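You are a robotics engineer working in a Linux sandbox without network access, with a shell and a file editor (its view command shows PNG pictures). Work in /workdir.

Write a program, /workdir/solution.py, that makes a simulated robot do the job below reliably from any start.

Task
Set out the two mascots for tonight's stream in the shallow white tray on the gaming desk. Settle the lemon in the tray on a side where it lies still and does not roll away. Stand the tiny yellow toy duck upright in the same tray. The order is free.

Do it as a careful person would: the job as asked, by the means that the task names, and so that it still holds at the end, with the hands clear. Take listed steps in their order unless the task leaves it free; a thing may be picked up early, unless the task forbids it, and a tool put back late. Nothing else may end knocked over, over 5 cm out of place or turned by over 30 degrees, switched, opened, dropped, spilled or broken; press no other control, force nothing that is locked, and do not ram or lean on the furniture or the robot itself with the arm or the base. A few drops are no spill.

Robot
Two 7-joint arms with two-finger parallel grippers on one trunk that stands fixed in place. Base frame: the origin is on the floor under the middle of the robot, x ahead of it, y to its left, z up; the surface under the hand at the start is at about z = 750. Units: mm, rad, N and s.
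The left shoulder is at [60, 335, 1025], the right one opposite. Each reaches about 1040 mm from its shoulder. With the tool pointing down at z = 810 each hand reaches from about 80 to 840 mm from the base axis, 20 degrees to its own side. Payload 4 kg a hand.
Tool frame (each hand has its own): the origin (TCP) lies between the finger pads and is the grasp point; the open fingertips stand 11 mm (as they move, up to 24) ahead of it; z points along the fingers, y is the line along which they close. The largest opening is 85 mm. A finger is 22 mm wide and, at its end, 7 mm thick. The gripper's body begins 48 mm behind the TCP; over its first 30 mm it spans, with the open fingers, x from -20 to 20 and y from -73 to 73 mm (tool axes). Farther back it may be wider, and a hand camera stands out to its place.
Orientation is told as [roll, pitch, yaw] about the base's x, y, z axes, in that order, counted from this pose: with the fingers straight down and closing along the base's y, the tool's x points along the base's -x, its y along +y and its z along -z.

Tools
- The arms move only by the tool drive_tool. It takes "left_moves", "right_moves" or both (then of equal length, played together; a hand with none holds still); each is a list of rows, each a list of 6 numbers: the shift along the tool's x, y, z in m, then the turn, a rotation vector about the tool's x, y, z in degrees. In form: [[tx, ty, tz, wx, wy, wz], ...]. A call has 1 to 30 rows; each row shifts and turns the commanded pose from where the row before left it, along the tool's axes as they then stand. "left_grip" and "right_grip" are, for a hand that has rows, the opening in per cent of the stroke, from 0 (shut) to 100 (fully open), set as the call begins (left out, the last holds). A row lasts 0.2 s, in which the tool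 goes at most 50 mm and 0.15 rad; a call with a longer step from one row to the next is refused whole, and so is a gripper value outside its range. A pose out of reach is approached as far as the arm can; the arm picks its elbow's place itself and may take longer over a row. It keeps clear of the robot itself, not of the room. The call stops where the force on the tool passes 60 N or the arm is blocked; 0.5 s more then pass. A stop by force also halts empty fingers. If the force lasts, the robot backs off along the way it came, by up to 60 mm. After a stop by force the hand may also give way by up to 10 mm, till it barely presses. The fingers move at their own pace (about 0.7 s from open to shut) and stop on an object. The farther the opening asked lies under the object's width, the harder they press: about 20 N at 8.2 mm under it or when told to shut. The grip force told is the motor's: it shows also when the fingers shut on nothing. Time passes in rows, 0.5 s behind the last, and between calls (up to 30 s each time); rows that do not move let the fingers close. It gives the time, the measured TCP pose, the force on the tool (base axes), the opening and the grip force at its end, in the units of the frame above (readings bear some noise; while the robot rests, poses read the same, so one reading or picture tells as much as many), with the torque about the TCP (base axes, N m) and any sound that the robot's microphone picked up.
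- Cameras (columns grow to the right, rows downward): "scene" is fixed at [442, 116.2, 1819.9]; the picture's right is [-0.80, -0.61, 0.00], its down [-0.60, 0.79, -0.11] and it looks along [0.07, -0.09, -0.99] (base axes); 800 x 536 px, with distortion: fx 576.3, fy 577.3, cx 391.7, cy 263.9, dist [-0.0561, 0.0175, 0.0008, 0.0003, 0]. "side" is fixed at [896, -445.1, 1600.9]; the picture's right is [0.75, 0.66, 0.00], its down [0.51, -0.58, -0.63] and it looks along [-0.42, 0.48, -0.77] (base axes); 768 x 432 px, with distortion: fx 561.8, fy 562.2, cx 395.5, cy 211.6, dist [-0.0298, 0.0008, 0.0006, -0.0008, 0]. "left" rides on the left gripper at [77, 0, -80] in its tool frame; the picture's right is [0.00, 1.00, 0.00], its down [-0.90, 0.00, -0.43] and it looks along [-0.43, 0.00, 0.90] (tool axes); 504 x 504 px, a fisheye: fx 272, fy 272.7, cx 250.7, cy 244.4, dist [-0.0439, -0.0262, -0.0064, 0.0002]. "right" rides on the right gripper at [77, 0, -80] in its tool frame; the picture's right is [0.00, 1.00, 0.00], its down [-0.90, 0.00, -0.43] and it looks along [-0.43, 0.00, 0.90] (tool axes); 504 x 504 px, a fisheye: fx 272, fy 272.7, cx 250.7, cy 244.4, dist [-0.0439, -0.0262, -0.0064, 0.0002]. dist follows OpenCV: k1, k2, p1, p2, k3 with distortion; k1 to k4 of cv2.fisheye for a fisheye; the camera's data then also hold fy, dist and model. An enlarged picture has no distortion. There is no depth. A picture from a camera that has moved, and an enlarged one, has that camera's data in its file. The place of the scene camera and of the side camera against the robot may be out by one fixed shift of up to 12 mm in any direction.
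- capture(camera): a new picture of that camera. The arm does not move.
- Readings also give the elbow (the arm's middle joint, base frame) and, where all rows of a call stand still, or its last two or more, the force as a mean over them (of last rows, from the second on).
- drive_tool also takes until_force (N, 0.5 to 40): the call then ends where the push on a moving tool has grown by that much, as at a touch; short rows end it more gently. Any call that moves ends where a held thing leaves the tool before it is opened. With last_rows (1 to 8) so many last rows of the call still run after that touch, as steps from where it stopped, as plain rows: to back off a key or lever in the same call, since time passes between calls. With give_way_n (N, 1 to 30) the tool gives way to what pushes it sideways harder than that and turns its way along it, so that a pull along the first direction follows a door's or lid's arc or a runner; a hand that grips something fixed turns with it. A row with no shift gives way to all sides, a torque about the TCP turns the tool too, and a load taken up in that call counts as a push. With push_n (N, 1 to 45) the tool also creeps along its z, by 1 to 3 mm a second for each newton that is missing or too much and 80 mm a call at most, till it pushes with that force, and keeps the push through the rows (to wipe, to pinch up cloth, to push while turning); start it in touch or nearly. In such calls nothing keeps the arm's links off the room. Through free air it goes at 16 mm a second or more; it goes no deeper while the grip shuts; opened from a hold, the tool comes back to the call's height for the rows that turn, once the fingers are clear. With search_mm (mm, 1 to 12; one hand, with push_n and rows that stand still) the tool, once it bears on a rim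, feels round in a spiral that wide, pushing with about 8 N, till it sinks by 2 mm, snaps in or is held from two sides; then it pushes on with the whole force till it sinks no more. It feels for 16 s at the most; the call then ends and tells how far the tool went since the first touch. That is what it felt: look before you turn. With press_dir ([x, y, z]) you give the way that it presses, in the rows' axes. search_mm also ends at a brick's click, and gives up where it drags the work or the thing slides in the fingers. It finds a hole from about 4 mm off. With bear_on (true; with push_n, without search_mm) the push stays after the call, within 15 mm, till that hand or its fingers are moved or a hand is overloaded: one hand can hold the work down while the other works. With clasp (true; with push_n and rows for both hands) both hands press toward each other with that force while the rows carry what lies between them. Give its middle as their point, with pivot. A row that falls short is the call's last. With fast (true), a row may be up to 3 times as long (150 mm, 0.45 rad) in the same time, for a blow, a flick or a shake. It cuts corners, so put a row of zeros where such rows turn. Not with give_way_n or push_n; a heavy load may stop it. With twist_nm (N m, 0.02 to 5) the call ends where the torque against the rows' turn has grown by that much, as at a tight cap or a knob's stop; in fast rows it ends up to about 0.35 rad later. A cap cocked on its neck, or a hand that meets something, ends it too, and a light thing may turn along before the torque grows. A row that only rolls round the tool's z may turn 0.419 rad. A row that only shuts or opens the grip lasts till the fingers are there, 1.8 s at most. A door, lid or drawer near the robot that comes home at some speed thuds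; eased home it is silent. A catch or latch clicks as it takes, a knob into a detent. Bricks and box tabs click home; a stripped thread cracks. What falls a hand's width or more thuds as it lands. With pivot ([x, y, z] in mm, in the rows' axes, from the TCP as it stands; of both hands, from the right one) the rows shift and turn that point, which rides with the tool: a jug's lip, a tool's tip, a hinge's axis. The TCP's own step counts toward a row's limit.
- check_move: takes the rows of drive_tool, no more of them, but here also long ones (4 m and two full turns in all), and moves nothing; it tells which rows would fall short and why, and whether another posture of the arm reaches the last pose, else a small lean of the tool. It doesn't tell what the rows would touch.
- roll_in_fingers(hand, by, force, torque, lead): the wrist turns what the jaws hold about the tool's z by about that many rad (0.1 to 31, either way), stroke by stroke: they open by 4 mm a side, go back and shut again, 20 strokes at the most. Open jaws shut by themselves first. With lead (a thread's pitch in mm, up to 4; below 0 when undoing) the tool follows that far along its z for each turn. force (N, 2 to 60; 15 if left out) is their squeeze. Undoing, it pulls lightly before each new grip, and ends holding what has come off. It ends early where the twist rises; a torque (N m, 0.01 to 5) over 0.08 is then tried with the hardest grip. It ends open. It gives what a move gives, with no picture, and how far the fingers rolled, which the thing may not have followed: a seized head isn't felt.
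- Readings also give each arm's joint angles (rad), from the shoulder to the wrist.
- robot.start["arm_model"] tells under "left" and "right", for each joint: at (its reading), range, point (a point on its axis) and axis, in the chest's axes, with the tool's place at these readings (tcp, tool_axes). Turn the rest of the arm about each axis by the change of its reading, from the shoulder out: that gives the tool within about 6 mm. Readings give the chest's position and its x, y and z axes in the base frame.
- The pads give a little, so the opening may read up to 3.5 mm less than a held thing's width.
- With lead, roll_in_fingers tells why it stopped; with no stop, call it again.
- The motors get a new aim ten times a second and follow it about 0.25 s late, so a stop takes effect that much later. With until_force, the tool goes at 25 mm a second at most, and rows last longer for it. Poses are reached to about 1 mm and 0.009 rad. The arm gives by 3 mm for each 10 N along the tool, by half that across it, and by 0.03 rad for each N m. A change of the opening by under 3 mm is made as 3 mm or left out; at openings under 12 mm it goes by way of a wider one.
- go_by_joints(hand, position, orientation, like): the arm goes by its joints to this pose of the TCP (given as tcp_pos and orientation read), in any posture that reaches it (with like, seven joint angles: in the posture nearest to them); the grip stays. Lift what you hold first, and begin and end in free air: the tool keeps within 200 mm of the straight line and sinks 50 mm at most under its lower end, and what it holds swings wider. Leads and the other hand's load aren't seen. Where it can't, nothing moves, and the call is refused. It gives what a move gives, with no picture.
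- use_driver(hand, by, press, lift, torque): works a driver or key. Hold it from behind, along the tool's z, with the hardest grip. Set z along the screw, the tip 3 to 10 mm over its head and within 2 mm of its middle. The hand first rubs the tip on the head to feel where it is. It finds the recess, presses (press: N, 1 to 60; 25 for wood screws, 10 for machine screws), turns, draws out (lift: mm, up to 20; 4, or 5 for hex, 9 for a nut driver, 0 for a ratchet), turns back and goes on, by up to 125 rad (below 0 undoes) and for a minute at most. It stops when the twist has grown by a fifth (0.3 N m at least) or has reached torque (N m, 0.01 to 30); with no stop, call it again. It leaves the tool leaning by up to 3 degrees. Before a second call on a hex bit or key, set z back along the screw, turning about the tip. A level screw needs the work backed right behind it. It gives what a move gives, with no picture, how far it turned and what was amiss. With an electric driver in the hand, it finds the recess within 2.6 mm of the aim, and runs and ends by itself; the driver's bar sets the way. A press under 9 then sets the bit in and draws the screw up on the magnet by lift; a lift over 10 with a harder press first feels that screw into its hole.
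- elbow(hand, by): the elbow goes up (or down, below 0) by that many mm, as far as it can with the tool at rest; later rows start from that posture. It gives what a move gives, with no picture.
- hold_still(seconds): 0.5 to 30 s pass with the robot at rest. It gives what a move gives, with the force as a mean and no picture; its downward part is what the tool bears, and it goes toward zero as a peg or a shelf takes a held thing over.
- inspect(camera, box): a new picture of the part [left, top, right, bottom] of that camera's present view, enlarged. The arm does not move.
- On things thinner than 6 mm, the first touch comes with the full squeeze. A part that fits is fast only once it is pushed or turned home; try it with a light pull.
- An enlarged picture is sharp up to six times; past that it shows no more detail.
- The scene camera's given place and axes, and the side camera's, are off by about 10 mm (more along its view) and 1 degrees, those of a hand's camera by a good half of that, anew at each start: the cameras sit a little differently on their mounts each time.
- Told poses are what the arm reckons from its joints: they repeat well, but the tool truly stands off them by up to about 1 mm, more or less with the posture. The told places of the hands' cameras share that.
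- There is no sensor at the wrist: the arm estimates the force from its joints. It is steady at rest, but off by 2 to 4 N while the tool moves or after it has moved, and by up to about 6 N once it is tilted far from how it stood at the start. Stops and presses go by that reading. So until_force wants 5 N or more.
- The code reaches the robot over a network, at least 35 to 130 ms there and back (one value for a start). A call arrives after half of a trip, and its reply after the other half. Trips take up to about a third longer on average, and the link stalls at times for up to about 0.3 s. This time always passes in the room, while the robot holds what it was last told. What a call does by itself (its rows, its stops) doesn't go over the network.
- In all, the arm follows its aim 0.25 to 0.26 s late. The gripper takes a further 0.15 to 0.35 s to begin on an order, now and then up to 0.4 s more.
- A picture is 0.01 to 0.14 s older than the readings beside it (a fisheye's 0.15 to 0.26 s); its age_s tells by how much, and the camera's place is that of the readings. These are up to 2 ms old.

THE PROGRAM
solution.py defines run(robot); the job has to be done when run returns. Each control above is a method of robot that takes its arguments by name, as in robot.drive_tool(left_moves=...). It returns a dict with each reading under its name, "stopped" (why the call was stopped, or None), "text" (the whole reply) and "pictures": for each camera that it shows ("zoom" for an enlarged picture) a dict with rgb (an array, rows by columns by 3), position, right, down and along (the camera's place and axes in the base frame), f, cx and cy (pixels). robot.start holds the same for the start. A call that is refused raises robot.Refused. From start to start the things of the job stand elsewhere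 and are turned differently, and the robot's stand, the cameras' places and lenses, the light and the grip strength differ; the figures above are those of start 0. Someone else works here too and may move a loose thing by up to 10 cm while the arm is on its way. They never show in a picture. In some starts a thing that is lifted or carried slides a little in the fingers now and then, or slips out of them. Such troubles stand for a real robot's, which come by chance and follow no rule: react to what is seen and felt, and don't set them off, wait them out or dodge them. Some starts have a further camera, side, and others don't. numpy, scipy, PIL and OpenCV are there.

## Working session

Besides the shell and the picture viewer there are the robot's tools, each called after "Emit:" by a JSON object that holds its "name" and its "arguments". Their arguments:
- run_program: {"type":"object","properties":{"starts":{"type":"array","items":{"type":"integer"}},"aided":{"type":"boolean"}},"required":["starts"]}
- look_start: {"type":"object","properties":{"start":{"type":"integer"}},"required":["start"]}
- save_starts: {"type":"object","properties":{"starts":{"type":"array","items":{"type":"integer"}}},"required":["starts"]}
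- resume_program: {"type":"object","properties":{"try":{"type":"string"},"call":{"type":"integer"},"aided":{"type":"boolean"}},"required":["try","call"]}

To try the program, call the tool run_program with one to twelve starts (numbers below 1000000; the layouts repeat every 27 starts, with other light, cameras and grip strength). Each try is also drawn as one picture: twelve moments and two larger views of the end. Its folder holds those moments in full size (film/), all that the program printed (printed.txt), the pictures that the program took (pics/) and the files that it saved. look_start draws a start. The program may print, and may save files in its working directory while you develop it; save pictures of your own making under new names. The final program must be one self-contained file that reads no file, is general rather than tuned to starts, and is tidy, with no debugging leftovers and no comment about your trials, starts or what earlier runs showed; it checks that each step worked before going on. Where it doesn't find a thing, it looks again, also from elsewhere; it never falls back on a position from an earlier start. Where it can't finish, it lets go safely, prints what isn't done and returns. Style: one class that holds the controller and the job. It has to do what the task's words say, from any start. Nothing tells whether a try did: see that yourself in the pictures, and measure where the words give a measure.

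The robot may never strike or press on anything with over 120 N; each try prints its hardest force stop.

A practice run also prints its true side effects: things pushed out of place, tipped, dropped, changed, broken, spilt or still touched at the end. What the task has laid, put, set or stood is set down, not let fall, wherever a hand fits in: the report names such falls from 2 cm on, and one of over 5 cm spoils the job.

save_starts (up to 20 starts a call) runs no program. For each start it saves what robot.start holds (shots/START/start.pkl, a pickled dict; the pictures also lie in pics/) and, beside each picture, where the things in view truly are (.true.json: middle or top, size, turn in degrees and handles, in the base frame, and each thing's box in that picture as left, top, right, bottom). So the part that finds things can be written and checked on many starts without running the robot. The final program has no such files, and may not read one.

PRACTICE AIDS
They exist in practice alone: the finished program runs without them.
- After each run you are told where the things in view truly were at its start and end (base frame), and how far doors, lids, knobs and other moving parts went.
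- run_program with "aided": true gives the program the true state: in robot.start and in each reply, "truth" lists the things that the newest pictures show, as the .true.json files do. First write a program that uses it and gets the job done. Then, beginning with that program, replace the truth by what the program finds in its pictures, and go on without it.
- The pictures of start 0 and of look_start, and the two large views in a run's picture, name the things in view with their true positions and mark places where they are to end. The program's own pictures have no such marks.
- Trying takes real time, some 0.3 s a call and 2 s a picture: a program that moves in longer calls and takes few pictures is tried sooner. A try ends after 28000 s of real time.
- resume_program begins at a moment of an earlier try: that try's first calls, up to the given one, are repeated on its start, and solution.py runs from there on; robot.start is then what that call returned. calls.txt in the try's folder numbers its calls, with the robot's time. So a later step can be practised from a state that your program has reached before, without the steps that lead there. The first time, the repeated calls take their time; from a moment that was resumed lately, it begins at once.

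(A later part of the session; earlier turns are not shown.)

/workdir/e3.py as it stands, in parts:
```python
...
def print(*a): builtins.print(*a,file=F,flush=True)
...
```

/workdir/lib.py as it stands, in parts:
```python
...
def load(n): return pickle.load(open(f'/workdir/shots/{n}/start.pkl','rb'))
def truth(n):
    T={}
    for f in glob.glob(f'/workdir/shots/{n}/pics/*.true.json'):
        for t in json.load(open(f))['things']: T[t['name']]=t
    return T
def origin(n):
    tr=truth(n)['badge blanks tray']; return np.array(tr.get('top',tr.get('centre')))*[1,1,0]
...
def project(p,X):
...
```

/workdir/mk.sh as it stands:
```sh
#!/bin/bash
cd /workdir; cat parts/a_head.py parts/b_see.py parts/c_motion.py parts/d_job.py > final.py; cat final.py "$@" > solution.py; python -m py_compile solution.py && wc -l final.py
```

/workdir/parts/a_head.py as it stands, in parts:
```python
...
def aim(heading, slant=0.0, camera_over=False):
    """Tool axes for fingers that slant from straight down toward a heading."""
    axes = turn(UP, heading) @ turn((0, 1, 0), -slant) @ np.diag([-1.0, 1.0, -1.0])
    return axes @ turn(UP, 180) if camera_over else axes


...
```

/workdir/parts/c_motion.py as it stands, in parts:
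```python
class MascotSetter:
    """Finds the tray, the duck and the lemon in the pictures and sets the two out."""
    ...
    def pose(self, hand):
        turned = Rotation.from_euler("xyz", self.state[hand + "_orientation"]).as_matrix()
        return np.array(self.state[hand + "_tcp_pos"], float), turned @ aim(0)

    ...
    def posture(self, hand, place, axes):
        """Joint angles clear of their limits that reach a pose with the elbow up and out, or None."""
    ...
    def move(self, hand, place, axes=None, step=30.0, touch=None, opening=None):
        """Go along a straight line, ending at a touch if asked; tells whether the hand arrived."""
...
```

```bash
cd /workdir; sed 's/q \[[^]]*\]//' runs/009_start13/log.txt | cut -c1-150 | sed -n 14,130p
```

```text
  find_tray => (array([ 336.8, -162.3,  753. ]), np.float64(-0.5))
calibrate => {'left': array([ 1.8, -0.6,  5.1])}
locate left
  see 17 left duck [713.8 246.5 852. ] yaw -110 tilt 2 crown -175 ERR [ 3.9 -1.5 -5. ] true tilt 0
  . 18 dr l t20 [ 392.9 -160.9  955.3]  F [-0.8 -0.2 -0.9] w 40.5 0.0 
  . 19 go l t23 [642.1 198.5 974.7]  F [-1.8  1.4 -0.6] w 40.5 0.1 
  see 21 left duck [710.4 245.4 855.1] yaw -115 tilt 1 crown 145 ERR [ 0.4 -2.6 -1.9] true tilt 0
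locate => True
take_duck
  . 22 go l t24 [671.  218.4 939.8]  F [-1.9  1.4  0.5] w 40.5 0.1 
  . 23 dr l t26 [671.2 218.5 939.9]  F [-1.6  1.1  0.2] w 33.5 0.1 
  see 25 left duck [710.1 245.9 855.7] yaw -115 tilt 0 crown 129 ERR [ 0.1 -2.  -1.2] true tilt 0
  . 26 dr l t28 [691.3 234.  905.2]  F [-1.9  0.4 -0.5] w 33.5 0.0 
  see 28 left duck [741.1 247.9 856.1] yaw -113 tilt 1 crown 108 ERR [ 1.2 -2.1 -0.9] true tilt 0
take_duck => changed
take_duck
  . 29 dr l t30 [682.2 227.6 950.5]  F [-0.3  1.5 -0.5] w 33.5 0.1 
  . 30 go l t31 [701.7 220.6 940.9]  F [-1.5  0.5  0.5] w 33.5 0.0 
  . 31 dr l t32 [701.6 220.9 940.9]  F [-1.3  0.6  0.7] w 33.5 0.0 
  see 33 left duck [740.  247.1 855.6] yaw -113 tilt 0 crown 94 ERR [ 0.1 -2.9 -1.4] true tilt 0
  . 34 dr l t34 [720.7 234.6 905.2]  F [-1.4  1.3 -0.6] w 33.5 0.1 
  see 36 left duck [740.5 247.8 856. ] yaw -113 tilt 0 crown 142 ERR [ 0.6 -2.2 -1. ] true tilt 0
  . 37 dr l t36 [737.3 245.6 878.8]  F [-2.2  1.5  0.9] w 33.5 0.1 
  see 39 left duck [740.9 248.2 856.5] yaw -113 tilt 1 crown 79 ERR [ 1.1 -1.7 -0.4] true tilt 0
  . 40 dr l t38 [736.8 245.  880.5]  F [-1.7  1.8  1.6] w 33.5 0.1 
  feel_down left
    . 41 dr l t41 [737.3 246.1 873.9]  F [-2.1  0.4  0. ] w 33.5 0.7 stopped in row 15 (left hand): the force on the tool changed by as much as 
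  feel_down => 0.005871855704299378
  . 42 dr l t42 [737.2 245.1 874.9]  F [-1.   0.6 -0.3] w 33.5 0.0 
  . 43 dr l t43 [737.3 245.3 874.9]  F [-1.   1.  -0.5] w 17.2 38.9 
take_duck => held
bring_duck
  . 44 dr l t44 [725.  237.2 888.4]  F [-1.2  2.1 -0.6] w 17.2 38.9 
  . 45 go l t46 [690.   99.7 888.4]  F [-4.9 -3.3  0.1] w 0.0 31.9 stopped (left hand): the held thing left the tool; the commanded pose is no
  put_down_here left
  put_down_here => None
bring_duck => False
find_tray left
  . 47 dr l t50 [683.6  99.6 932.8]  F [-2.   1.4 -1.1] w 0.0 31.5 
  . 48 go l t52 [ 391.6 -162.6  910.2]  F [-0.3  1.2  0.3] w 0.0 31.1 
find_tray => (array([ 337.5, -161.3,  753. ]), np.float64(-0.5))
locate left
  see 51 left duck [674.2  78.1 758. ] yaw 25 tilt 90 crown 115 ERR [-5.3 -7.6 -0.2] true tilt 90
  . 52 dr l t55 [ 391.9 -161.8  955.3]  F [ 0.8  0.1 -0.6] w 0.0 31.3 
  . 53 go l t58 [602.5  30.5 880.9]  F [-1.8  0.3 -1.5] w 0.0 31.8 
  see 55 left duck [677.5  81.3 758. ] yaw 25 tilt 91 crown 116 ERR [-1.9 -4.3 -0.2] true tilt 90
locate => True
take_duck
  . 56 dr l t60 [593.8  24.1 925.7]  F [-1.3  1.  -0.1] w 0.0 30.8 
  . 57 go l t62 [655.1  71.8 869.3]  F [-1.6  0.   0.8] w 0.0 31.6 
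  . 58 dr l t64 [655.   71.3 851.2]  F [-1.5  0.9 -0.4] w 0.0 30.8 
  . 59 dr l t65 [655.4  72.3 852.1]  F [-1.8  1.6 -0.3] w 41.5 0.0 
  see 61 left duck [678.8  82.3 758. ] yaw 26 tilt 91 crown 117 ERR [-0.7 -3.3 -0.1] true tilt 90
  . 62 dr l t68 [666.8  80.  809.2]  F [-0.7  0.8  0.1] w 41.5 0.0 
  see 64 left duck [678.8  82.8 758. ] yaw 26 tilt 91 crown 116 ERR [-0.7 -2.9 -0.1] true tilt 90
  . 65 dr l t70 [675.3  83.9 781.7]  F [-1.8 -0.7  3. ] w 41.5 0.0 
  see 67 left duck [679.3  83.5 758. ] yaw 25 tilt 91 crown 116 ERR [-0.2 -2.2 -0.1] true tilt 90
  . 68 dr l t71 [676.1  84.  781.1]  F [-3.1 -3.4  5. ] w 41.2 0.1 
  feel_down left
    . 69 dr l t72 [675.9  85.  776.8]  F [-1.5  1.2 -1.3] w 41.5 0.0 stopped in row 5 (left hand): the force on the tool changed by as much as w
  feel_down => 3.294355239481206
  . 70 dr l t73 [676.   85.1 777.9]  F [-1.6  1.2 -1.6] w 41.5 0.0 
  . 71 dr l t75 [676.   85.  778.1]  F [-1.6  1.3 -0.3] w 26.0 38.6 
take_duck => held
bring_duck
  . 72 dr l t76 [669.9  80.5 825.5]  F [-0.8  1.5 -2.2] w 26.0 38.4 
  . 73 go l t78 [630.2 -24.2 824.9]  F [-0.7  1.  -1.5] w 26.0 38.3 
  . 74 go l t80 [457.2 -77.9 835.3]  F [-0.3 -0.9  0.6] w 26.0 38.6 
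  . 75 go l t81 [ 349.9 -158.5  815.9]  F [ 0.  -1.3 -0.6] w 25.5 38.8 
  see 77 left duck [ 351.5 -164.6  795.1] yaw 35 tilt 97 crown 133 ERR [ 0.3 -1.1 -1.1] true tilt 95
  . 78 go l t82 [ 345.9 -155.2  806.7]  F [ 0.4  1.  -1.7] w 25.5 38.6 
  feel_down left
    . 79 dr l t83 [ 345.6 -155.3  791.9]  F [1.3 0.9 1.1] w 25.5 38.8 
    . 80 dr l t86 [ 345.5 -155.6  785.1]  F [-1.4  0.3  1. ] w 25.5 38.8 stopped in row 13 (left hand): the force on the tool changed by as much as 
  feel_down => -1.42596715601519
  . 81 dr l t88 [ 345.4 -155.5  785.1]  F [-1.4  0.5  0. ] w 40.0 0.0 
  . 82 dr l t90 [ 345.  -155.2  830.3]  F [-0.6  1.2  0. ] w 40.0 0.0 
bring_duck => False
find_tray left
  . 84 dr l t93 [ 345.4 -155.1  875.4]  F [-0.3 -0.4  0.6] w 40.0 0.0 
  . 85 go l t97 [ 392.5 -160.9  909.9]  F [ 0.1 -0.9 -0.3] w 40.0 0.0 
find_tray => (array([ 336.7, -161.5,  753. ]), np.float64(-0.5))
locate left
  see 88 left duck [ 345.1 -161.2  758. ] yaw 51 tilt 87 crown 139 ERR [-1.4 -0.4 -2.8] true tilt 90
  . 89 dr l t100 [ 392.2 -161.   954.9]  F [0.2 0.1 1. ] w 40.0 0.1 
  . 90 go l t101 [ 400.1 -161.2  887.7]  F [-0.4 -0.5  0.5] w 40.0 0.1 
  see 92 left duck [ 345.5 -161.1  758. ] yaw 51 tilt 87 crown 140 ERR [-1.1 -0.3 -2.7] true tilt 90
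locate => True
take_duck
  . 93 dr l t103 [ 399.9 -161.2  932.9]  F [ 0.5  1.1 -0.7] w 40.0 0.0 
  . 94 go l t117 [ 289.8 -112.2  870.2]  F [-0.3  1.9  0.4] w 40.0 0.1 
  . 95 dr l t120 [ 290.6 -112.   819.3]  F [0.  1.3 0. ] w 40.0 0.0 
  . 96 dr l t121 [ 290.6 -112.   819.5]  F [-0.1  1.2  0. ] w 40.0 0.0 
  see 98 left duck [ 348.9 -161.   761.3] yaw 49 tilt 89 crown 139 ERR [ 2.3 -0.3  0.3] true tilt 90
  . 99 dr l t123 [ 320.6 -134.1  798.2]  F [-0.4  0.4  0.1] w 40.0 0.1 
  see 101 left duck [ 348.2 -160.8  761.5] yaw 50 tilt 88 crown 139 ERR [1.6 0.  0.7] true tilt 90
  . 102 dr l t125 [ 340.  -151.8  780.5]  F [ 0.6  2.9 -0.9] w 40.0 0.0 
  see 104 left duck [ 348.1 -160.9  760.5] yaw 51 tilt 86 crown 139 ERR [ 1.5 -0.1 -0.1] true tilt 90
  . 105 dr l t126 [ 338.6 -152.3  780.5]  F [ 0.   3.9 -0.6] w 40.0 0.1 
  feel_down left
    . 106 dr l t129 [ 339.8 -151.3  774.7]  F [0.2 2.4 0.5] w 35.2 0.6 stopped in row 11 (left hand): the force on the tool changed by as much as 
  feel_down => 1.186162111590079
  . 107 dr l t131 [ 339.8 -151.2  774.9]  F [ 0.9  1.5 -1.5] w 39.2 0.1 
  . 108 dr l t132 [ 339.9 -151.6  776.5]  F [0.9 1.9 1. ] w 20.5 38.8 
take_duck => held
bring_duck
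  . 109 dr l t134 [ 323.7 -138.8  824.1]  F [-2.4  1.8 -0.5] w 20.5 38.8 
  put_down_here left
    . 110 dr l t138 [ 324.4 -139.   776.7]  F [0.6 2.4 1. ] w 20.5 38.9 stopped in row 19 (left hand): the force on the tool changed by as much as 
    . 111 dr l t140 [ 324.4 -139.   776.6]  F [0.8 2.4 0.2] w 34.8 0.0 
    . 112 dr l t141 [ 303.8 -121.9  812.6]  F [-1.   2.4 -1.5] w 34.8 0.1 
  put_down_here => None
bring_duck => False
find_tray left
  . 114 dr l t145 [ 287.8 -107.7  870.1]  F [-1.3  0.2 -0.2] w 34.8 0.0 
  . 115 go l t159 [ 392.  -161.4  909.5]  F [-0.4  0.2 -0.6] w 34.8 0.1 
find_tray => (array([ 336.6, -161.6,  753. ]), np.float64(-0.5))
```

```bash
cd /workdir; sed -n 105,118p runs/009_start13/calls.txt | cut -c1-420; sed -n 115,130p runs/009_start13/log.txt | grep -E '10[4-9]|11[0-5]' | cut -c1-120; grep -E ' (94|95|108|109) (go|dr)' runs/009_start13/log.txt | cut -c1-110; grep -E '^(take_duck =>|bring_duck =>|carry_lemon =>|Trace|duck_stands =>|lemon_lies_still =>)' runs/009_start13/log.txt | sort | uniq -c
```

```text
105 126.4 s drive_tool
106 129.2 s drive_tool
107 130.7 s drive_tool
108 132.1 s drive_tool
109 133.8 s drive_tool
110 138.3 s drive_tool
111 139.5 s drive_tool
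112 141.3 s drive_tool
113 143.4 s hold_still
114 145.0 s drive_tool
115 159.3 s go_by_joints
116 159.3 s capture
117 159.9 s capture
118 160.0 s inspect
  feel_down => 1.186162111590079
  . 107 dr l t131 [ 339.8 -151.2  774.9] q [ 0.9  1.1 -0.5  2.2  2.5  1.3 -2.8] F [ 0.9  1.5 -1.5] w 39.2 0.1 
  . 108 dr l t132 [ 339.9 -151.6  776.5] q [ 0.9  1.1 -0.5  2.2  2.5  1.3 -2.8] F [0.9 1.9 1. ] w 20.5 38.8 
  . 109 dr l t134 [ 323.7 -138.8  824.1] q [ 0.9  0.9 -0.6  2.3  2.4  1.2 -2.7] F [-2.4  1.8 -0.5] w 20.5 38.8 
    . 110 dr l t138 [ 324.4 -139.   776.7] q [ 0.9  1.1 -0.5  2.3  2.4  1.3 -2.8] F [0.6 2.4 1. ] w 20.5 38.9 stopped in
    . 111 dr l t140 [ 324.4 -139.   776.6] q [ 0.9  1.1 -0.5  2.3  2.4  1.3 -2.8] F [0.8 2.4 0.2] w 34.8 0.0 
    . 112 dr l t141 [ 303.8 -121.9  812.6] q [ 1.   1.  -0.6  2.3  2.4  1.3 -2.8] F [-1.   2.4 -1.5] w 34.8 0.1 
  . 114 dr l t145 [ 287.8 -107.7  870.1] q [ 1.   0.8 -0.7  2.4  2.2  1.2 -2.7] F [-1.3  0.2 -0.2] w 34.8 0.0 
  . 115 go l t159 [ 392.  -161.4  909.5] q [ 0.8  0.8 -0.5  1.1  0.4  1.3  1.9] F [-0.4  0.2 -0.6] w 34.8 0.1 
  . 94 go l t117 [ 289.8 -112.2  870.2] q [ 1.   0.7 -0.6  2.4  2.2  1.2 -2.8] F [-0.3  1.9  0.4] w 40.0 0.1 
  . 95 dr l t120 [ 290.6 -112.   819.3] q [ 1.1  0.9 -0.5  2.4  2.3  1.3 -2.9] F [0.  1.3 0. ] w 40.0 0.0 
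  . 108 dr l t132 [ 339.9 -151.6  776.5] q [ 0.9  1.1 -0.5  2.2  2.5  1.3 -2.8] F [0.9 1.9 1. ] w 20.5 38.8 
  . 109 dr l t134 [ 323.7 -138.8  824.1] q [ 0.9  0.9 -0.6  2.3  2.4  1.2 -2.7] F [-2.4  1.8 -0.5] w 20.5 38.8
     28 bring_duck => False
      4 carry_lemon => False
      3 carry_lemon => True
      1 lemon_lies_still => False
      1 lemon_lies_still => True
      7 take_duck => blocked
      1 take_duck => changed
     28 take_duck => held
```

View /workdir/runs/009_start13/film.png

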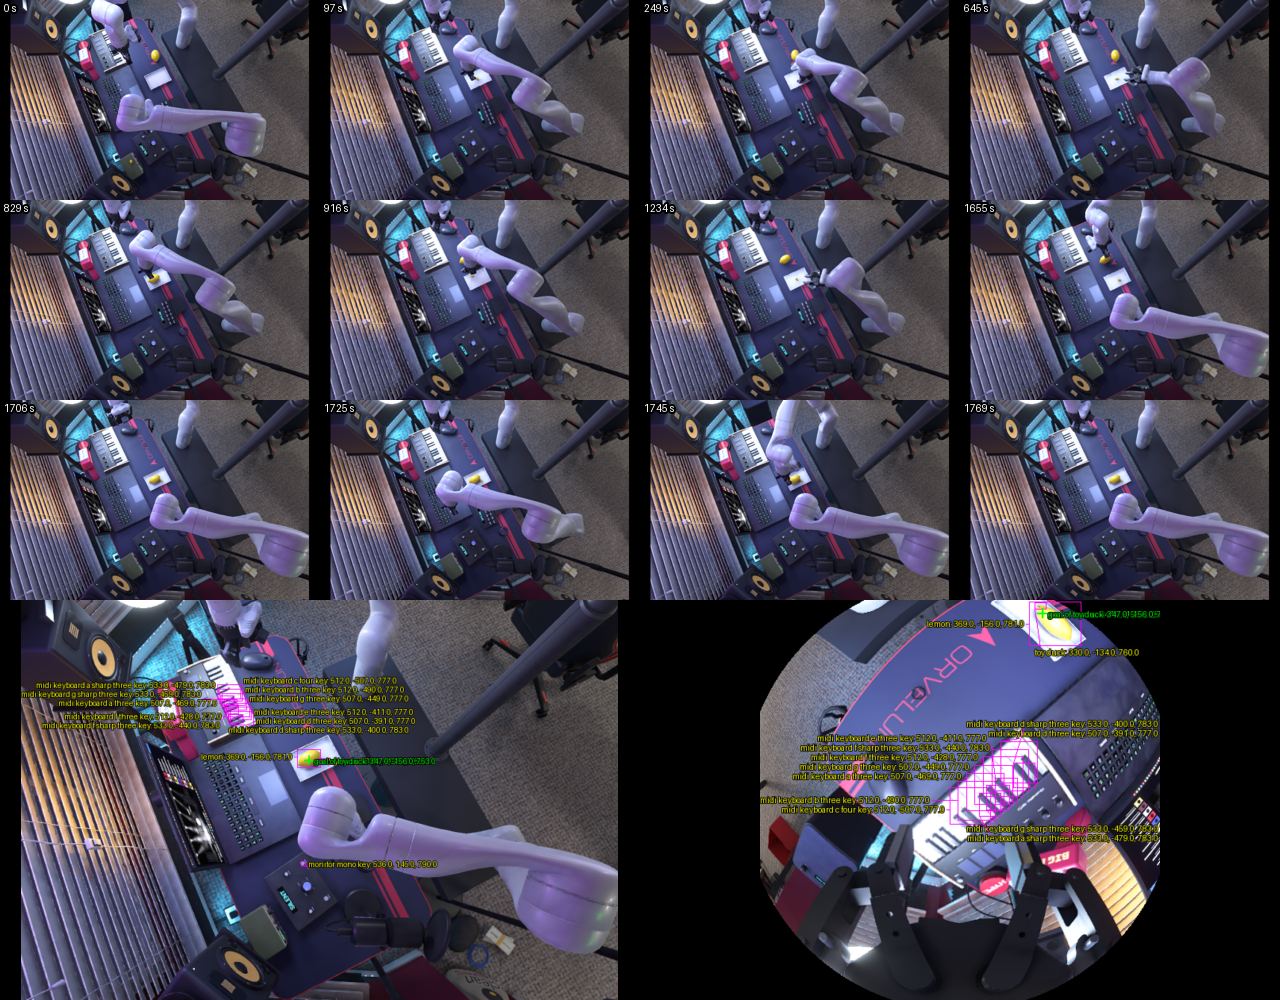

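```bash
cd /workdir
grep -nE ' (79|80|81|82) (dr|go)' runs/009_start10/log.txt | cut -c1-140
cat > parts/p1.py <<'E'

def run(robot):
    np.set_printoptions(precision=2,suppress=True,linewidth=200)
    print(list(robot.start.keys()))
    s=robot.start
    if s['left_width']<25 and s['left_grip_force']>5:
        import pickle
        for z in (810,850,880):
            for hd in (-30,):
                axes=aim(hd,35); place=np.array([290.,-160,z])
                try:
                    r=robot.go_by_joints(hand='left',position=place.tolist(),orientation=Rotation.from_matrix(axes@aim(0)).as_euler('xyz').tolist(),like=[1.0,0.7,-0.5,2.1,1.8,0.8,0.7])
                    print(z,'ok',r['text'][:400]); return
                except robot.Refused as e: print(z,e)
    else:
        for w in (62,59,56,53,50,47):
            r=robot.drive_tool(right_moves=[[0]*6],right_grip=100*w/85)
            print(w,r['right_width'],r['right_grip_force'])
            r=robot.hold_still(seconds=1)
            print('  ',r['right_width'],r['right_grip_force'])
E
./mk.sh parts/p1.py
```

```text
84:  . 81 dr r t93 [ 308.3 -302.   785.7] q [-0.4  0.6 -0.7  2.3  0.7  0.6  2.4] F [-0.6  1.3  3. ] w 71.6 0.0 
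85:  . 82 dr r t95 [ 308.7 -301.8  787.3] q [-0.4  0.6 -0.7  2.3  0.7  0.6  2.4] F [-2.1  1.5  4.8] w 48.3 31.4 
870 final.py
```

Emit:
{"name": "resume_program", "arguments": {"try": "runs/009_start13", "call": 109}}

```text
start 13: the program ran to its end; ended at 134 s after 3 calls; force stops 0; side effects: duck tipped; duck is still touched; picture: runs/010_start13/film.png
truly, at the start (base frame, mm): lemon middle [287.0, -309.0, 778.0], turned -109.0 degrees; badge blanks tray top [340.0, -160.0, 753.0], turned -90.0 degrees; toy duck middle [709.0, 246.0, 862.0], turned -26.0 degrees; headphone level knob middle [594.0, 151.0, 808.0], turned to 40.0 degrees (shut 0.0, open 270.0); monitor mono key middle [535.0, 144.0, 790.0], slid to -0.0 (shut 0.0, open 3.0); monitor volume knob middle [554.0, 212.0, 803.0], turned to 90.0 degrees (shut 0.0, open 270.0); midi keyboard c three key middle [512.0, -370.0, 777.0], turned to -0.0 degrees (shut 0.0, open 4.0); midi keyboard c sharp three key middle [533.0, -381.0, 783.0], turned to -0.0 degrees (shut 0.0, open 4.0); midi keyboard d three key middle [507.0, -391.0, 777.0], turned to -0.0 degrees (shut 0.0, open 4.0); midi keyboard d sharp three key middle [533.0, -400.0, 783.0], turned to -0.0 degrees (shut 0.0, open 4.0); laptop save key middle [602.0, -232.0, 774.0], slid to -0.0 (shut 0.0, open 3.0); laptop undo key middle [602.0, -32.0, 774.0], slid to -0.0 (shut 0.0, open 3.0); midi keyboard e three key middle [512.0, -411.0, 777.0], turned to -0.0 degrees (shut 0.0, open 4.0); laptop record key middle [602.0, -192.0, 774.0], slid to -0.0 (shut 0.0, open 3.0); midi keyboard tone knob middle [617.0, -382.0, 797.0], turned to 0.0 degrees (shut 0.0, open 270.0); interface gain knob middle [680.0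, 230.0, 829.0], turned to 0.0 degrees (shut 0.0, open 270.0)
truly, at the end (base frame, mm): lemon middle [287.0, -309.0, 778.0], turned -109.0 degrees; badge blanks tray top [340.0, -160.0, 753.0], turned -90.0 degrees; toy duck middle [330.0, -142.0, 808.0], turned -128.0 degrees; badge blanks tray middle [340.0, -160.0, 756.0], turned -90.0 degrees; stream pad ads key middle [368.0, 20.0, 772.0], slid to -0.0 (shut 0.0, open 3.0); stream pad end key middle [394.0, 18.0, 772.0], slid to -0.0 (shut 0.0, open 3.0); stream pad chat key middle [370.0, 47.0, 772.0], slid to -0.0 (shut 0.0, open 3.0); stream pad break key middle [396.0, 45.0, 772.0], slid to -0.0 (shut 0.0, open 3.0); stream pad cam two key middle [372.0, 73.0, 772.0], slid to -0.0 (shut 0.0, open 3.0); stream pad booth key middle [398.0, 71.0, 772.0], slid to -0.0 (shut 0.0, open 3.0); stream key pad middle [358.0, 88.0, 758.0], turned -94.0 degrees; stream pad cam one key middle [374.0, 99.0, 772.0], slid to -0.0 (shut 0.0, open 3.0); stream pad desk key middle [400.0, 98.0, 772.0], slid to -0.0 (shut 0.0, open 3.0); midi keyboard g three key middle [507.0, -449.0, 777.0], turned to -0.0 degrees (shut 0.0, open 4.0); midi keyboard a three key middle [507.0, -469.0, 777.0], turned to -0.0 degrees (shut 0.0, open 4.0); midi keyboard f three key middle [512.0, -428.0, 777.0], turned to -0.0 degrees (shut 0.0, open 4.0)
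truly, parts that move: headphone level knob turns from 0 (shut) to 270 (open) degrees: 40 at the start, 40 to 40 on the way, 40 at the end; monitor mono key slides from 0 (shut) to 3 (open) mm: -0 at the start, -0 to -0 on the way, -0 at the end; monitor volume knob turns from 0 (shut) to 270 (open) degrees: 90 at the start, 90 to 90 on the way, 90 at the end; midi keyboard c three key turns from 0 (shut) to 4 (open) degrees: -0 at the start, -0 to -0 on the way, -0 at the end; midi keyboard c sharp three key turns from 0 (shut) to 4 (open) degrees: -0 at the start, -0 to -0 on the way, -0 at the end; midi keyboard d three key turns from 0 (shut) to 4 (open) degrees: -0 at the start, -0 to -0 on the way, -0 at the end; midi keyboard d sharp three key turns from 0 (shut) to 4 (open) degrees: -0 at the start, -0 to -0 on the way, -0 at the end; laptop save key slides from 0 (shut) to 3 (open) mm: -0 at the start, -0 to -0 on the way, -0 at the end
['stopped', 'text', 'time_s', 'left_tcp_pos', 'left_orientation', 'left_contact_force', 'left_moment', 'left_width', 'left_grip_force', 'left_joint angles', 'left_elbow', 'right_tcp_pos', 'right_orientation', 'right_contact_force', 'right_moment', 'right_width', 'right_grip_force', 'right_joint angles', 'right_elbow', "left joints allow a turn about the tool's z of", 'chest position', 'chest axes', 'pictures', 'arm_model']
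810 it found no way there; nothing moved
850 it found no way there; nothing moved
880 it found no way there; nothing moved
```

Emit:
{"name": "resume_program", "arguments": {"try": "runs/009_start10", "call": 81}}

```text
start 10: the program ran to its end; ended at 109 s after 12 calls; force stops 0; side effects: lemon is still touched; picture: runs/011_start10/film.png
truly, at the start (base frame, mm): lemon middle [307.0, -302.0, 778.0], turned 7.0 degrees; badge blanks tray top [340.0, -110.0, 753.0], turned -90.0 degrees; toy duck middle [703.0, 362.0, 862.0], turned -90.0 degrees; stream pad desk key middle [400.0, 148.0, 772.0], slid to -0.0 (shut 0.0, open 3.0); stream pad booth key middle [398.0, 121.0, 772.0], slid to -0.0 (shut 0.0, open 3.0); monitor mono key middle [535.0, 194.0, 790.0], slid to -0.0 (shut 0.0, open 3.0); stream pad intro key middle [402.0, 174.0, 772.0], slid to -0.0 (shut 0.0, open 3.0); stream pad break key middle [396.0, 95.0, 772.0], slid to -0.0 (shut 0.0, open 3.0); stream pad cam one key middle [374.0, 149.0, 772.0], slid to -0.0 (shut 0.0, open 3.0); stream pad cam two key middle [372.0, 123.0, 772.0], slid to -0.0 (shut 0.0, open 3.0); stream pad live key middle [404.0, 200.0, 772.0], slid to -0.0 (shut 0.0, open 3.0); stream pad clip key middle [376.0, 176.0, 772.0], slid to -0.0 (shut 0.0, open 3.0); stream pad chat key middle [370.0, 97.0, 772.0], slid to -0.0 (shut 0.0, open 3.0); stream pad end key middle [394.0, 68.0, 772.0], slid to -0.0 (shut 0.0, open 3.0); stream pad mute key middle [378.0, 202.0, 772.0], slid to -0.0 (shut 0.0, open 3.0); stream pad ads key middle [368.0, 70.0, 772.0], slid to -0.0 (shut 0.0, open 3.0)
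truly, at the end (base frame, mm): lemon middle [307.0, -302.0, 778.0], turned 8.0 degrees; badge blanks tray top [340.0, -110.0, 753.0], turned -90.0 degrees; toy duck middle [291.0, -109.0, 766.0], turned -152.0 degrees; finger ring middle [315.0, -381.0, 752.0], turned -90.0 degrees; badge blanks tray middle [340.0, -110.0, 756.0], turned -90.0 degrees; midi keyboard d three key middle [507.0, -341.0, 777.0], turned to -0.0 degrees (shut 0.0, open 4.0); midi keyboard c three key middle [512.0, -320.0, 777.0], turned to -0.0 degrees (shut 0.0, open 4.0); midi keyboard e three key middle [512.0, -361.0, 777.0], turned to -0.0 degrees (shut 0.0, open 4.0); midi keyboard f three key middle [512.0, -378.0, 777.0], turned to -0.0 degrees (shut 0.0, open 4.0); midi keyboard g three key middle [507.0, -399.0, 777.0], turned to -0.0 degrees (shut 0.0, open 4.0); midi keyboard c sharp three key middle [533.0, -331.0, 783.0], turned to -0.0 degrees (shut 0.0, open 4.0); midi keyboard d sharp three key middle [533.0, -350.0, 783.0], turned to -0.0 degrees (shut 0.0, open 4.0); midi keyboard a three key middle [507.0, -419.0, 777.0], turned to -0.0 degrees (shut 0.0, open 4.0); midi keyboard f sharp three key middle [533.0, -390.0, 783.0], turned to -0.0 degrees (shut 0.0, open 4.0); wireless mouse middle [377.0, -535.0, 773.0], turned -115.0 degrees; midi keyboard b three key middle [512.0, -440.0, 777.0], turned to -0.0 degrees (shut 0.0, open 4.0)
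truly, parts that move: stream pad desk key slides from 0 (shut) to 3 (open) mm: -0 at the start, -0 to -0 on the way, -0 at the end; stream pad booth key slides from 0 (shut) to 3 (open) mm: -0 at the start, -0 to -0 on the way, -0 at the end; monitor mono key slides from 0 (shut) to 3 (open) mm: -0 at the start, -0 to -0 on the way, -0 at the end; stream pad intro key slides from 0 (shut) to 3 (open) mm: -0 at the start, -0 to -0 on the way, -0 at the end; stream pad break key slides from 0 (shut) to 3 (open) mm: -0 at the start, -0 to -0 on the way, -0 at the end; stream pad cam one key slides from 0 (shut) to 3 (open) mm: -0 at the start, -0 to -0 on the way, -0 at the end; stream pad cam two key slides from 0 (shut) to 3 (open) mm: -0 at the start, -0 to -0 on the way, -0 at the end; stream pad live key slides from 0 (shut) to 3 (open) mm: -0 at the start, -0 to -0 on the way, -0 at the end
['stopped', 'text', 'time_s', 'left_tcp_pos', 'left_orientation', 'left_contact_force', 'left_moment', 'left_width', 'left_grip_force', 'left_joint angles', 'left_elbow', 'right_tcp_pos', 'right_orientation', 'right_contact_force', 'right_moment', 'right_width', 'right_grip_force', 'right_joint angles', 'right_elbow', "right joints allow a turn about the tool's z of", 'chest position', 'chest axes', 'pictures', 'arm_model']
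62 62.4 0.2
   62.4 0.0
59 59.7 0.0
   59.7 0.1
56 53.7 24.3
   56.4 2.2
53 55.1 8.0
   55.1 8.2
50 54.0 17.2
   54.0 17.0
47 53.2 21.9
   53.2 22.1
```

```bash
cd /workdir; cat > parts/p1.py <<'E'

def run(robot):
    np.set_printoptions(precision=2,suppress=True,linewidth=200)
    s=robot.start
    m=MascotSetter(robot)
    if s['left_width']<25 and s['left_grip_force']>5:
        print(s["left joints allow a turn about the tool's z of"], s['arm_model']['left']['range'])
        for z in (824,840,855,870,890):
            p,a=m.pose('left'); m.move('left',np.r_[p[:2],z],a)
            axes=aim(-30,35); place=np.array([290.,-160,max(z,850)])
            try:
                r=robot.go_by_joints(hand='left',position=place.tolist(),orientation=Rotation.from_matrix(axes@aim(0)).as_euler('xyz').tolist(),like=m.posture('left',place,axes).tolist())
                print(z,'ok',r['time_s'],r['left_joint angles'],r['left_width']); return
            except robot.Refused as e: print(z,e)
    else:
        for w in (51,65,51,71,56,71,53,71,51):
            r=robot.drive_tool(right_moves=[[0]*6],right_grip=100*w/85)
            o=[(r['right_width'],r['right_grip_force'])]
            if w<60:
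              for i in range(2):
                r=robot.hold_still(seconds=.5); o.append((r['right_width'],r['right_grip_force']))
            print(w,o)
E
./mk.sh parts/p1.py
```

```text
870 final.py
```

Emit:
{"name": "resume_program", "arguments": {"try": "runs/009_start13", "call": 109}}

```text
start 13: the program ran to its end; ended at 138 s after 10 calls; force stops 0; side effects: duck tipped; duck is still touched; picture: runs/012_start13/film.png
truly, at the start (base frame, mm): lemon middle [287.0, -309.0, 778.0], turned -109.0 degrees; badge blanks tray top [340.0, -160.0, 753.0], turned -90.0 degrees; toy duck middle [709.0, 246.0, 862.0], turned -26.0 degrees; headphone level knob middle [594.0, 151.0, 808.0], turned to 40.0 degrees (shut 0.0, open 270.0); monitor mono key middle [535.0, 144.0, 790.0], slid to -0.0 (shut 0.0, open 3.0); monitor volume knob middle [554.0, 212.0, 803.0], turned to 90.0 degrees (shut 0.0, open 270.0); midi keyboard c three key middle [512.0, -370.0, 777.0], turned to -0.0 degrees (shut 0.0, open 4.0); midi keyboard c sharp three key middle [533.0, -381.0, 783.0], turned to -0.0 degrees (shut 0.0, open 4.0); midi keyboard d three key middle [507.0, -391.0, 777.0], turned to -0.0 degrees (shut 0.0, open 4.0); midi keyboard d sharp three key middle [533.0, -400.0, 783.0], turned to -0.0 degrees (shut 0.0, open 4.0); laptop save key middle [602.0, -232.0, 774.0], slid to -0.0 (shut 0.0, open 3.0); laptop undo key middle [602.0, -32.0, 774.0], slid to -0.0 (shut 0.0, open 3.0); midi keyboard e three key middle [512.0, -411.0, 777.0], turned to -0.0 degrees (shut 0.0, open 4.0); laptop record key middle [602.0, -192.0, 774.0], slid to -0.0 (shut 0.0, open 3.0); midi keyboard tone knob middle [617.0, -382.0, 797.0],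 turned to 0.0 degrees (shut 0.0, open 270.0); interface gain knob middle [680.0, 230.0, 829.0], turned to 0.0 degrees (shut 0.0, open 270.0)
truly, at the end (base frame, mm): lemon middle [287.0, -309.0, 778.0], turned -109.0 degrees; badge blanks tray top [340.0, -160.0, 753.0], turned -90.0 degrees; toy duck middle [330.0, -141.0, 873.0], turned -128.0 degrees; badge blanks tray middle [340.0, -160.0, 756.0], turned -90.0 degrees; stream pad ads key middle [368.0, 20.0, 772.0], slid to -0.0 (shut 0.0, open 3.0); stream pad end key middle [394.0, 18.0, 772.0], slid to -0.0 (shut 0.0, open 3.0); stream pad chat key middle [370.0, 47.0, 772.0], slid to -0.0 (shut 0.0, open 3.0); stream pad break key middle [396.0, 45.0, 772.0], slid to -0.0 (shut 0.0, open 3.0); stream pad cam two key middle [372.0, 73.0, 772.0], slid to -0.0 (shut 0.0, open 3.0); stream pad booth key middle [398.0, 71.0, 772.0], slid to -0.0 (shut 0.0, open 3.0); midi keyboard g three key middle [507.0, -449.0, 777.0], turned to -0.0 degrees (shut 0.0, open 4.0); midi keyboard a three key middle [507.0, -469.0, 777.0], turned to -0.0 degrees (shut 0.0, open 4.0); midi keyboard f three key middle [512.0, -428.0, 777.0], turned to -0.0 degrees (shut 0.0, open 4.0); stream key pad middle [358.0, 88.0, 758.0], turned -94.0 degrees; midi keyboard g sharp three key middle [533.0, -459.0, 783.0], turned to -0.0 degrees (shut 0.0, open 4.0); midi keyboard f sharp three key middle [533.0, -440.0, 783.0], turned to -0.0 degrees (shut 0.0, open 4.0)
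truly, parts that move: headphone level knob turns from 0 (shut) to 270 (open) degrees: 40 at the start, 40 to 40 on the way, 40 at the end; monitor mono key slides from 0 (shut) to 3 (open) mm: -0 at the start, -0 to -0 on the way, -0 at the end; monitor volume knob turns from 0 (shut) to 270 (open) degrees: 90 at the start, 90 to 90 on the way, 90 at the end; midi keyboard c three key turns from 0 (shut) to 4 (open) degrees: -0 at the start, -0 to -0 on the way, -0 at the end; midi keyboard c sharp three key turns from 0 (shut) to 4 (open) degrees: -0 at the start, -0 to -0 on the way, -0 at the end; midi keyboard d three key turns from 0 (shut) to 4 (open) degrees: -0 at the start, -0 to -0 on the way, -0 at the end; midi keyboard d sharp three key turns from 0 (shut) to 4 (open) degrees: -0 at the start, -0 to -0 on the way, -0 at the end; laptop save key slides from 0 (shut) to 3 (open) mm: -0 at the start, -0 to -0 on the way, -0 at the end
[3.142, -1.222] [[-3.05433, 3.05433], [-2.19911, 2.19911], [-3.05433, 3.05433], [0.03491, 2.53073], [-3.05433, 3.05433], [-2.04204, 2.04204], [-3.05433, 3.05433]]
824 it found no way there; nothing moved
840 it found no way there; nothing moved
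855 it found no way there; nothing moved
870 it found no way there; nothing moved
890 it found no way there; nothing moved
```

Emit:
{"name": "resume_program", "arguments": {"try": "runs/009_start17", "call": 87}}

```text
start 17: the program ran to its end; ended at 132 s after 19 calls; force stops 0; side effects: lemon is still touched; picture: runs/013_start17/film.png
truly, at the start (base frame, mm): lemon middle [315.0, -258.0, 778.0], turned 101.0 degrees; badge blanks tray top [390.0, -110.0, 753.0], turned -90.0 degrees; toy duck middle [804.0, 272.0, 862.0], turned 109.0 degrees; monitor mono key middle [585.0, 194.0, 790.0], slid to -0.0 (shut 0.0, open 3.0); headphone level knob middle [644.0, 201.0, 808.0], turned to 40.0 degrees (shut 0.0, open 270.0); stream pad desk key middle [450.0, 148.0, 772.0], slid to -0.0 (shut 0.0, open 3.0); monitor volume knob middle [604.0, 262.0, 803.0], turned to 90.0 degrees (shut 0.0, open 270.0); stream pad booth key middle [448.0, 121.0, 772.0], slid to -0.0 (shut 0.0, open 3.0); stream pad intro key middle [452.0, 174.0, 772.0], slid to -0.0 (shut 0.0, open 3.0); stream pad break key middle [446.0, 95.0, 772.0], slid to -0.0 (shut 0.0, open 3.0); stream pad live key middle [454.0, 200.0, 772.0], slid to -0.0 (shut 0.0, open 3.0); stream pad cam one key middle [424.0, 149.0, 772.0], slid to -0.0 (shut 0.0, open 3.0); stream pad cam two key middle [422.0, 123.0, 772.0], slid to -0.0 (shut 0.0, open 3.0); stream pad clip key middle [426.0, 176.0, 772.0], slid to -0.0 (shut 0.0, open 3.0); stream pad end key middle [444.0, 68.0, 772.0], slid to -0.0 (shut 0.0, open 3.0); stream pad chat key middle [420.0, 97.0, 772.0], slid to -0.0 (shut 0.0, open 3.0)
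truly, at the end (base frame, mm): lemon middle [315.0, -258.0, 778.0], turned 102.0 degrees; badge blanks tray top [390.0, -110.0, 753.0], turned -90.0 degrees; toy duck middle [339.0, -109.0, 766.0], turned 39.0 degrees; finger ring middle [365.0, -381.0, 752.0], turned -90.0 degrees; badge blanks tray middle [390.0, -110.0, 756.0], turned -90.0 degrees; midi keyboard c three key middle [562.0, -320.0, 777.0], turned to -0.0 degrees (shut 0.0, open 4.0); midi keyboard d three key middle [557.0, -341.0, 777.0], turned to -0.0 degrees (shut 0.0, open 4.0); stream pad booth key middle [448.0, 121.0, 772.0], slid to -0.0 (shut 0.0, open 3.0); stream pad break key middle [446.0, 95.0, 772.0], slid to -0.0 (shut 0.0, open 3.0); stream pad cam two key middle [422.0, 123.0, 772.0], slid to -0.0 (shut 0.0, open 3.0); stream pad chat key middle [420.0, 97.0, 772.0], slid to -0.0 (shut 0.0, open 3.0); stream pad desk key middle [450.0, 148.0, 772.0], slid to -0.0 (shut 0.0, open 3.0); stream pad end key middle [444.0, 68.0, 772.0], slid to -0.0 (shut 0.0, open 3.0); stream pad cam one key middle [424.0, 149.0, 772.0], slid to -0.0 (shut 0.0, open 3.0); stream pad ads key middle [418.0, 70.0, 772.0], slid to -0.0 (shut 0.0, open 3.0); stream pad intro key middle [452.0, 174.0, 772.0], slid to -0.0 (shut 0.0, open 3.0)
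truly, parts that move: monitor mono key slides from 0 (shut) to 3 (open) mm: -0 at the start, -0 to -0 on the way, -0 at the end; headphone level knob turns from 0 (shut) to 270 (open) degrees: 40 at the start, 40 to 40 on the way, 40 at the end; stream pad desk key slides from 0 (shut) to 3 (open) mm: -0 at the start, -0 to -0 on the way, -0 at the end; monitor volume knob turns from 0 (shut) to 270 (open) degrees: 90 at the start, 90 to 90 on the way, 90 at the end; stream pad booth key slides from 0 (shut) to 3 (open) mm: -0 at the start, -0 to -0 on the way, -0 at the end; stream pad intro key slides from 0 (shut) to 3 (open) mm: -0 at the start, -0 to -0 on the way, -0 at the end; stream pad break key slides from 0 (shut) to 3 (open) mm: -0 at the start, -0 to -0 on the way, -0 at the end; stream pad live key slides from 0 (shut) to 3 (open) mm: -0 at the start, -0 to -0 on the way, -0 at the end
51 [(54.4, 16.6), (54.4, 16.0), (54.4, 16.3)]
65 [(65.1, 0.1)]
51 [(54.4, 15.1), (54.4, 14.4), (54.4, 14.7)]
71 [(71.6, 0.0)]
56 [(56.7, 2.1), (56.7, 1.3), (56.7, 1.9)]
71 [(70.8, 0.1)]
53 [(55.2, 7.8), (55.2, 7.7), (55.2, 7.7)]
71 [(71.6, 0.0)]
51 [(54.4, 13.3), (54.4, 14.0), (54.4, 13.5)]
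```

```bash
cd /workdir; cat > t11.py <<'E'
from lib import *
import sys
xs,ys=np.arange(520,-140,-0.8),np.arange(560,-360,-0.8)
best=[]
for n in range(40):
    s=load(n); p=s['pictures']['scene']; o=origin(n)
    p={k:(np.array(v,float) if k in('position','right','down','along') else v) for k,v in p.items()}
    Y,X=np.meshgrid(ys,xs); G=np.stack([X,Y,np.full_like(X,772)],-1)+o
    uv=project(p,G).astype(np.float32); im=cv2.remap(p['rgb'],uv[...,0],uv[...,1],cv2.INTER_CUBIC); best.append(im)
med=np.median(np.array(best),0).astype(np.uint8)
med=(255*(med/255.)**0.6).astype(np.uint8)[...,::-1].copy()
for x in range(-100,520,100):
    r=int((520-x)/0.8); cv2.line(med,(0,r),(15,r),(0,255,0),1); cv2.putText(med,str(x),(18,r+4),0,0.45,(0,255,0),1)
for y in range(-300,560,100):
    c=int((560-y)/0.8); cv2.line(med,(c,0),(c,15),(0,255,0),1); cv2.putText(med,str(y),(c-12,28),0,0.45,(0,255,0),1)
cv2.imwrite('v/top.png',med)
E
python t11.py
```

```text
(no output)
```

View /workdir/v/top.png

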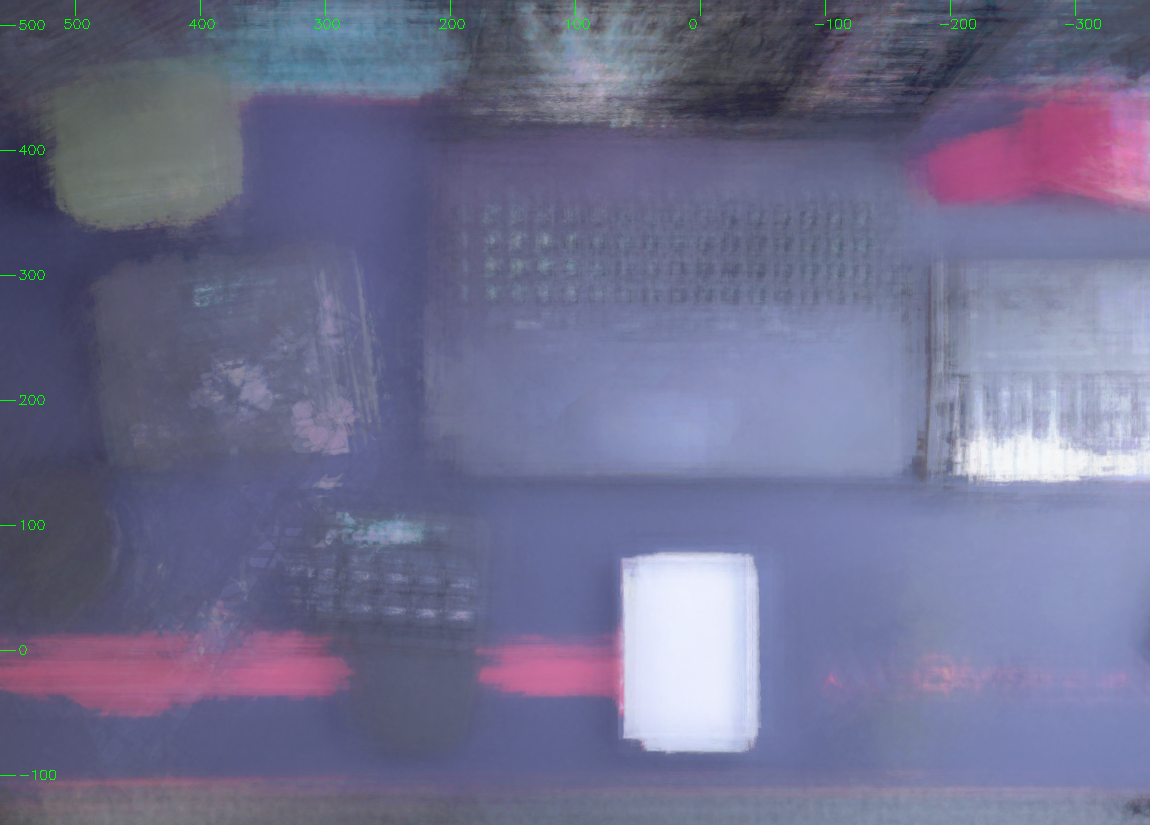

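```bash
cd /workdir; cat > t12.py <<'E'
from lib import *
A={}
for n in range(40):
    try: o=origin(n)
    except KeyError: continue
    for k,t in truth(n).items():
        c=np.array(t.get('centre',t.get('top')))-o
        A.setdefault(k,[]).append((c,t))
for k,v in sorted(A.items()):
    if 'midi keyboard' in k and 'key' in k.split()[-1] and k!='midi keyboard': continue
    if k.startswith('stream pad'): continue
    C=np.array([c for c,t in v]); t=v[0][1]
    print(k,len(v),np.round(np.median(C,0)),'spread',np.round(np.ptp(C,axis=0)),t.get('size'),t.get('yaw',t.get('turn')))
print(A['lemon'][0][1])
import pickle,glob
E
python t12.py; python - <<'E'
import pickle,glob,json
names={}
for f in glob.glob('/workdir/runs/*/pics/*.true.json')[:5]: print(f)
E
```

```text
badge blanks tray 40 [  0.   0. 753.] spread [0. 0. 3.] [100.0, 150.0] -90.0
desk microphone 20 [ 88. 515. 947.] spread [0. 0. 0.] [261.0, 124.0, 394.0] -28.0
headphone level knob 22 [254. 311. 808.] spread [0. 0. 0.] None None
input trim knob 10 [236. 442. 808.] spread [0. 0. 0.] None None
interface gain knob 10 [340. 390. 829.] spread [0. 0. 0.] None None
interface input key 5 [341. 422. 833.] spread [0. 0. 0.] None None
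laptop 3 [275.  18. 762.] spread [0. 0. 0.] [385.0, 275.0, 24.0] -90.0
laptop lid 2 [421.  18. 910.] spread [0. 0. 0.] None None
laptop record key 5 [262. -32. 774.] spread [0. 0. 0.] None None
laptop save key 5 [262. -72. 774.] spread [0. 0. 0.] None None
laptop space bar 4 [262.  48. 774.] spread [0. 0. 0.] None None
laptop undo key 2 [262. 128. 774.] spread [0. 0. 0.] None None
lemon 40 [  -5. -182.  778.] spread [160. 166.   0.] [85.0, 58.0, 56.0] -76.0
midi keyboard drive knob 1 [ 277. -290.  797.] spread [0. 0. 0.] None None
midi keyboard space knob 5 [ 277. -256.  797.] spread [0. 0. 0.] None None
midi keyboard tone knob 7 [ 277. -222.  797.] spread [0. 0. 0.] None None
monitor controller 10 [235. 375. 781.] spread [0. 0. 0.] [190.0, 150.0, 62.0] -82.0
monitor mono key 26 [195. 304. 790.] spread [0. 0. 0.] None None
monitor mute key 11 [177. 432. 790.] spread [0. 0. 0.] None None
monitor volume knob 22 [214. 372. 803.] spread [0. 0. 0.] None None
smoked glass jar 10 [ 18. 390. 800.] spread [0. 0. 0.] [66.0, 64.0, 100.0] -90.0
stream key pad 4 [ 18. 248. 758.] spread [0. 0. 0.] [170.0, 195.0, 16.0] -94.0
toy duck 40 [382. 424. 862.] spread [60. 95.  0.] [18.0, 26.0, 26.0] 16.0
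{'name': 'lemon', 'centre': [468.0, -309.0, 778.0], 'size': [85.0, 58.0, 56.0], 'yaw': -76.0, 'tilt': 0, 'foot_top_z': [750.0, 806.0], 'box': [-10, 151, 20, 196]}
```

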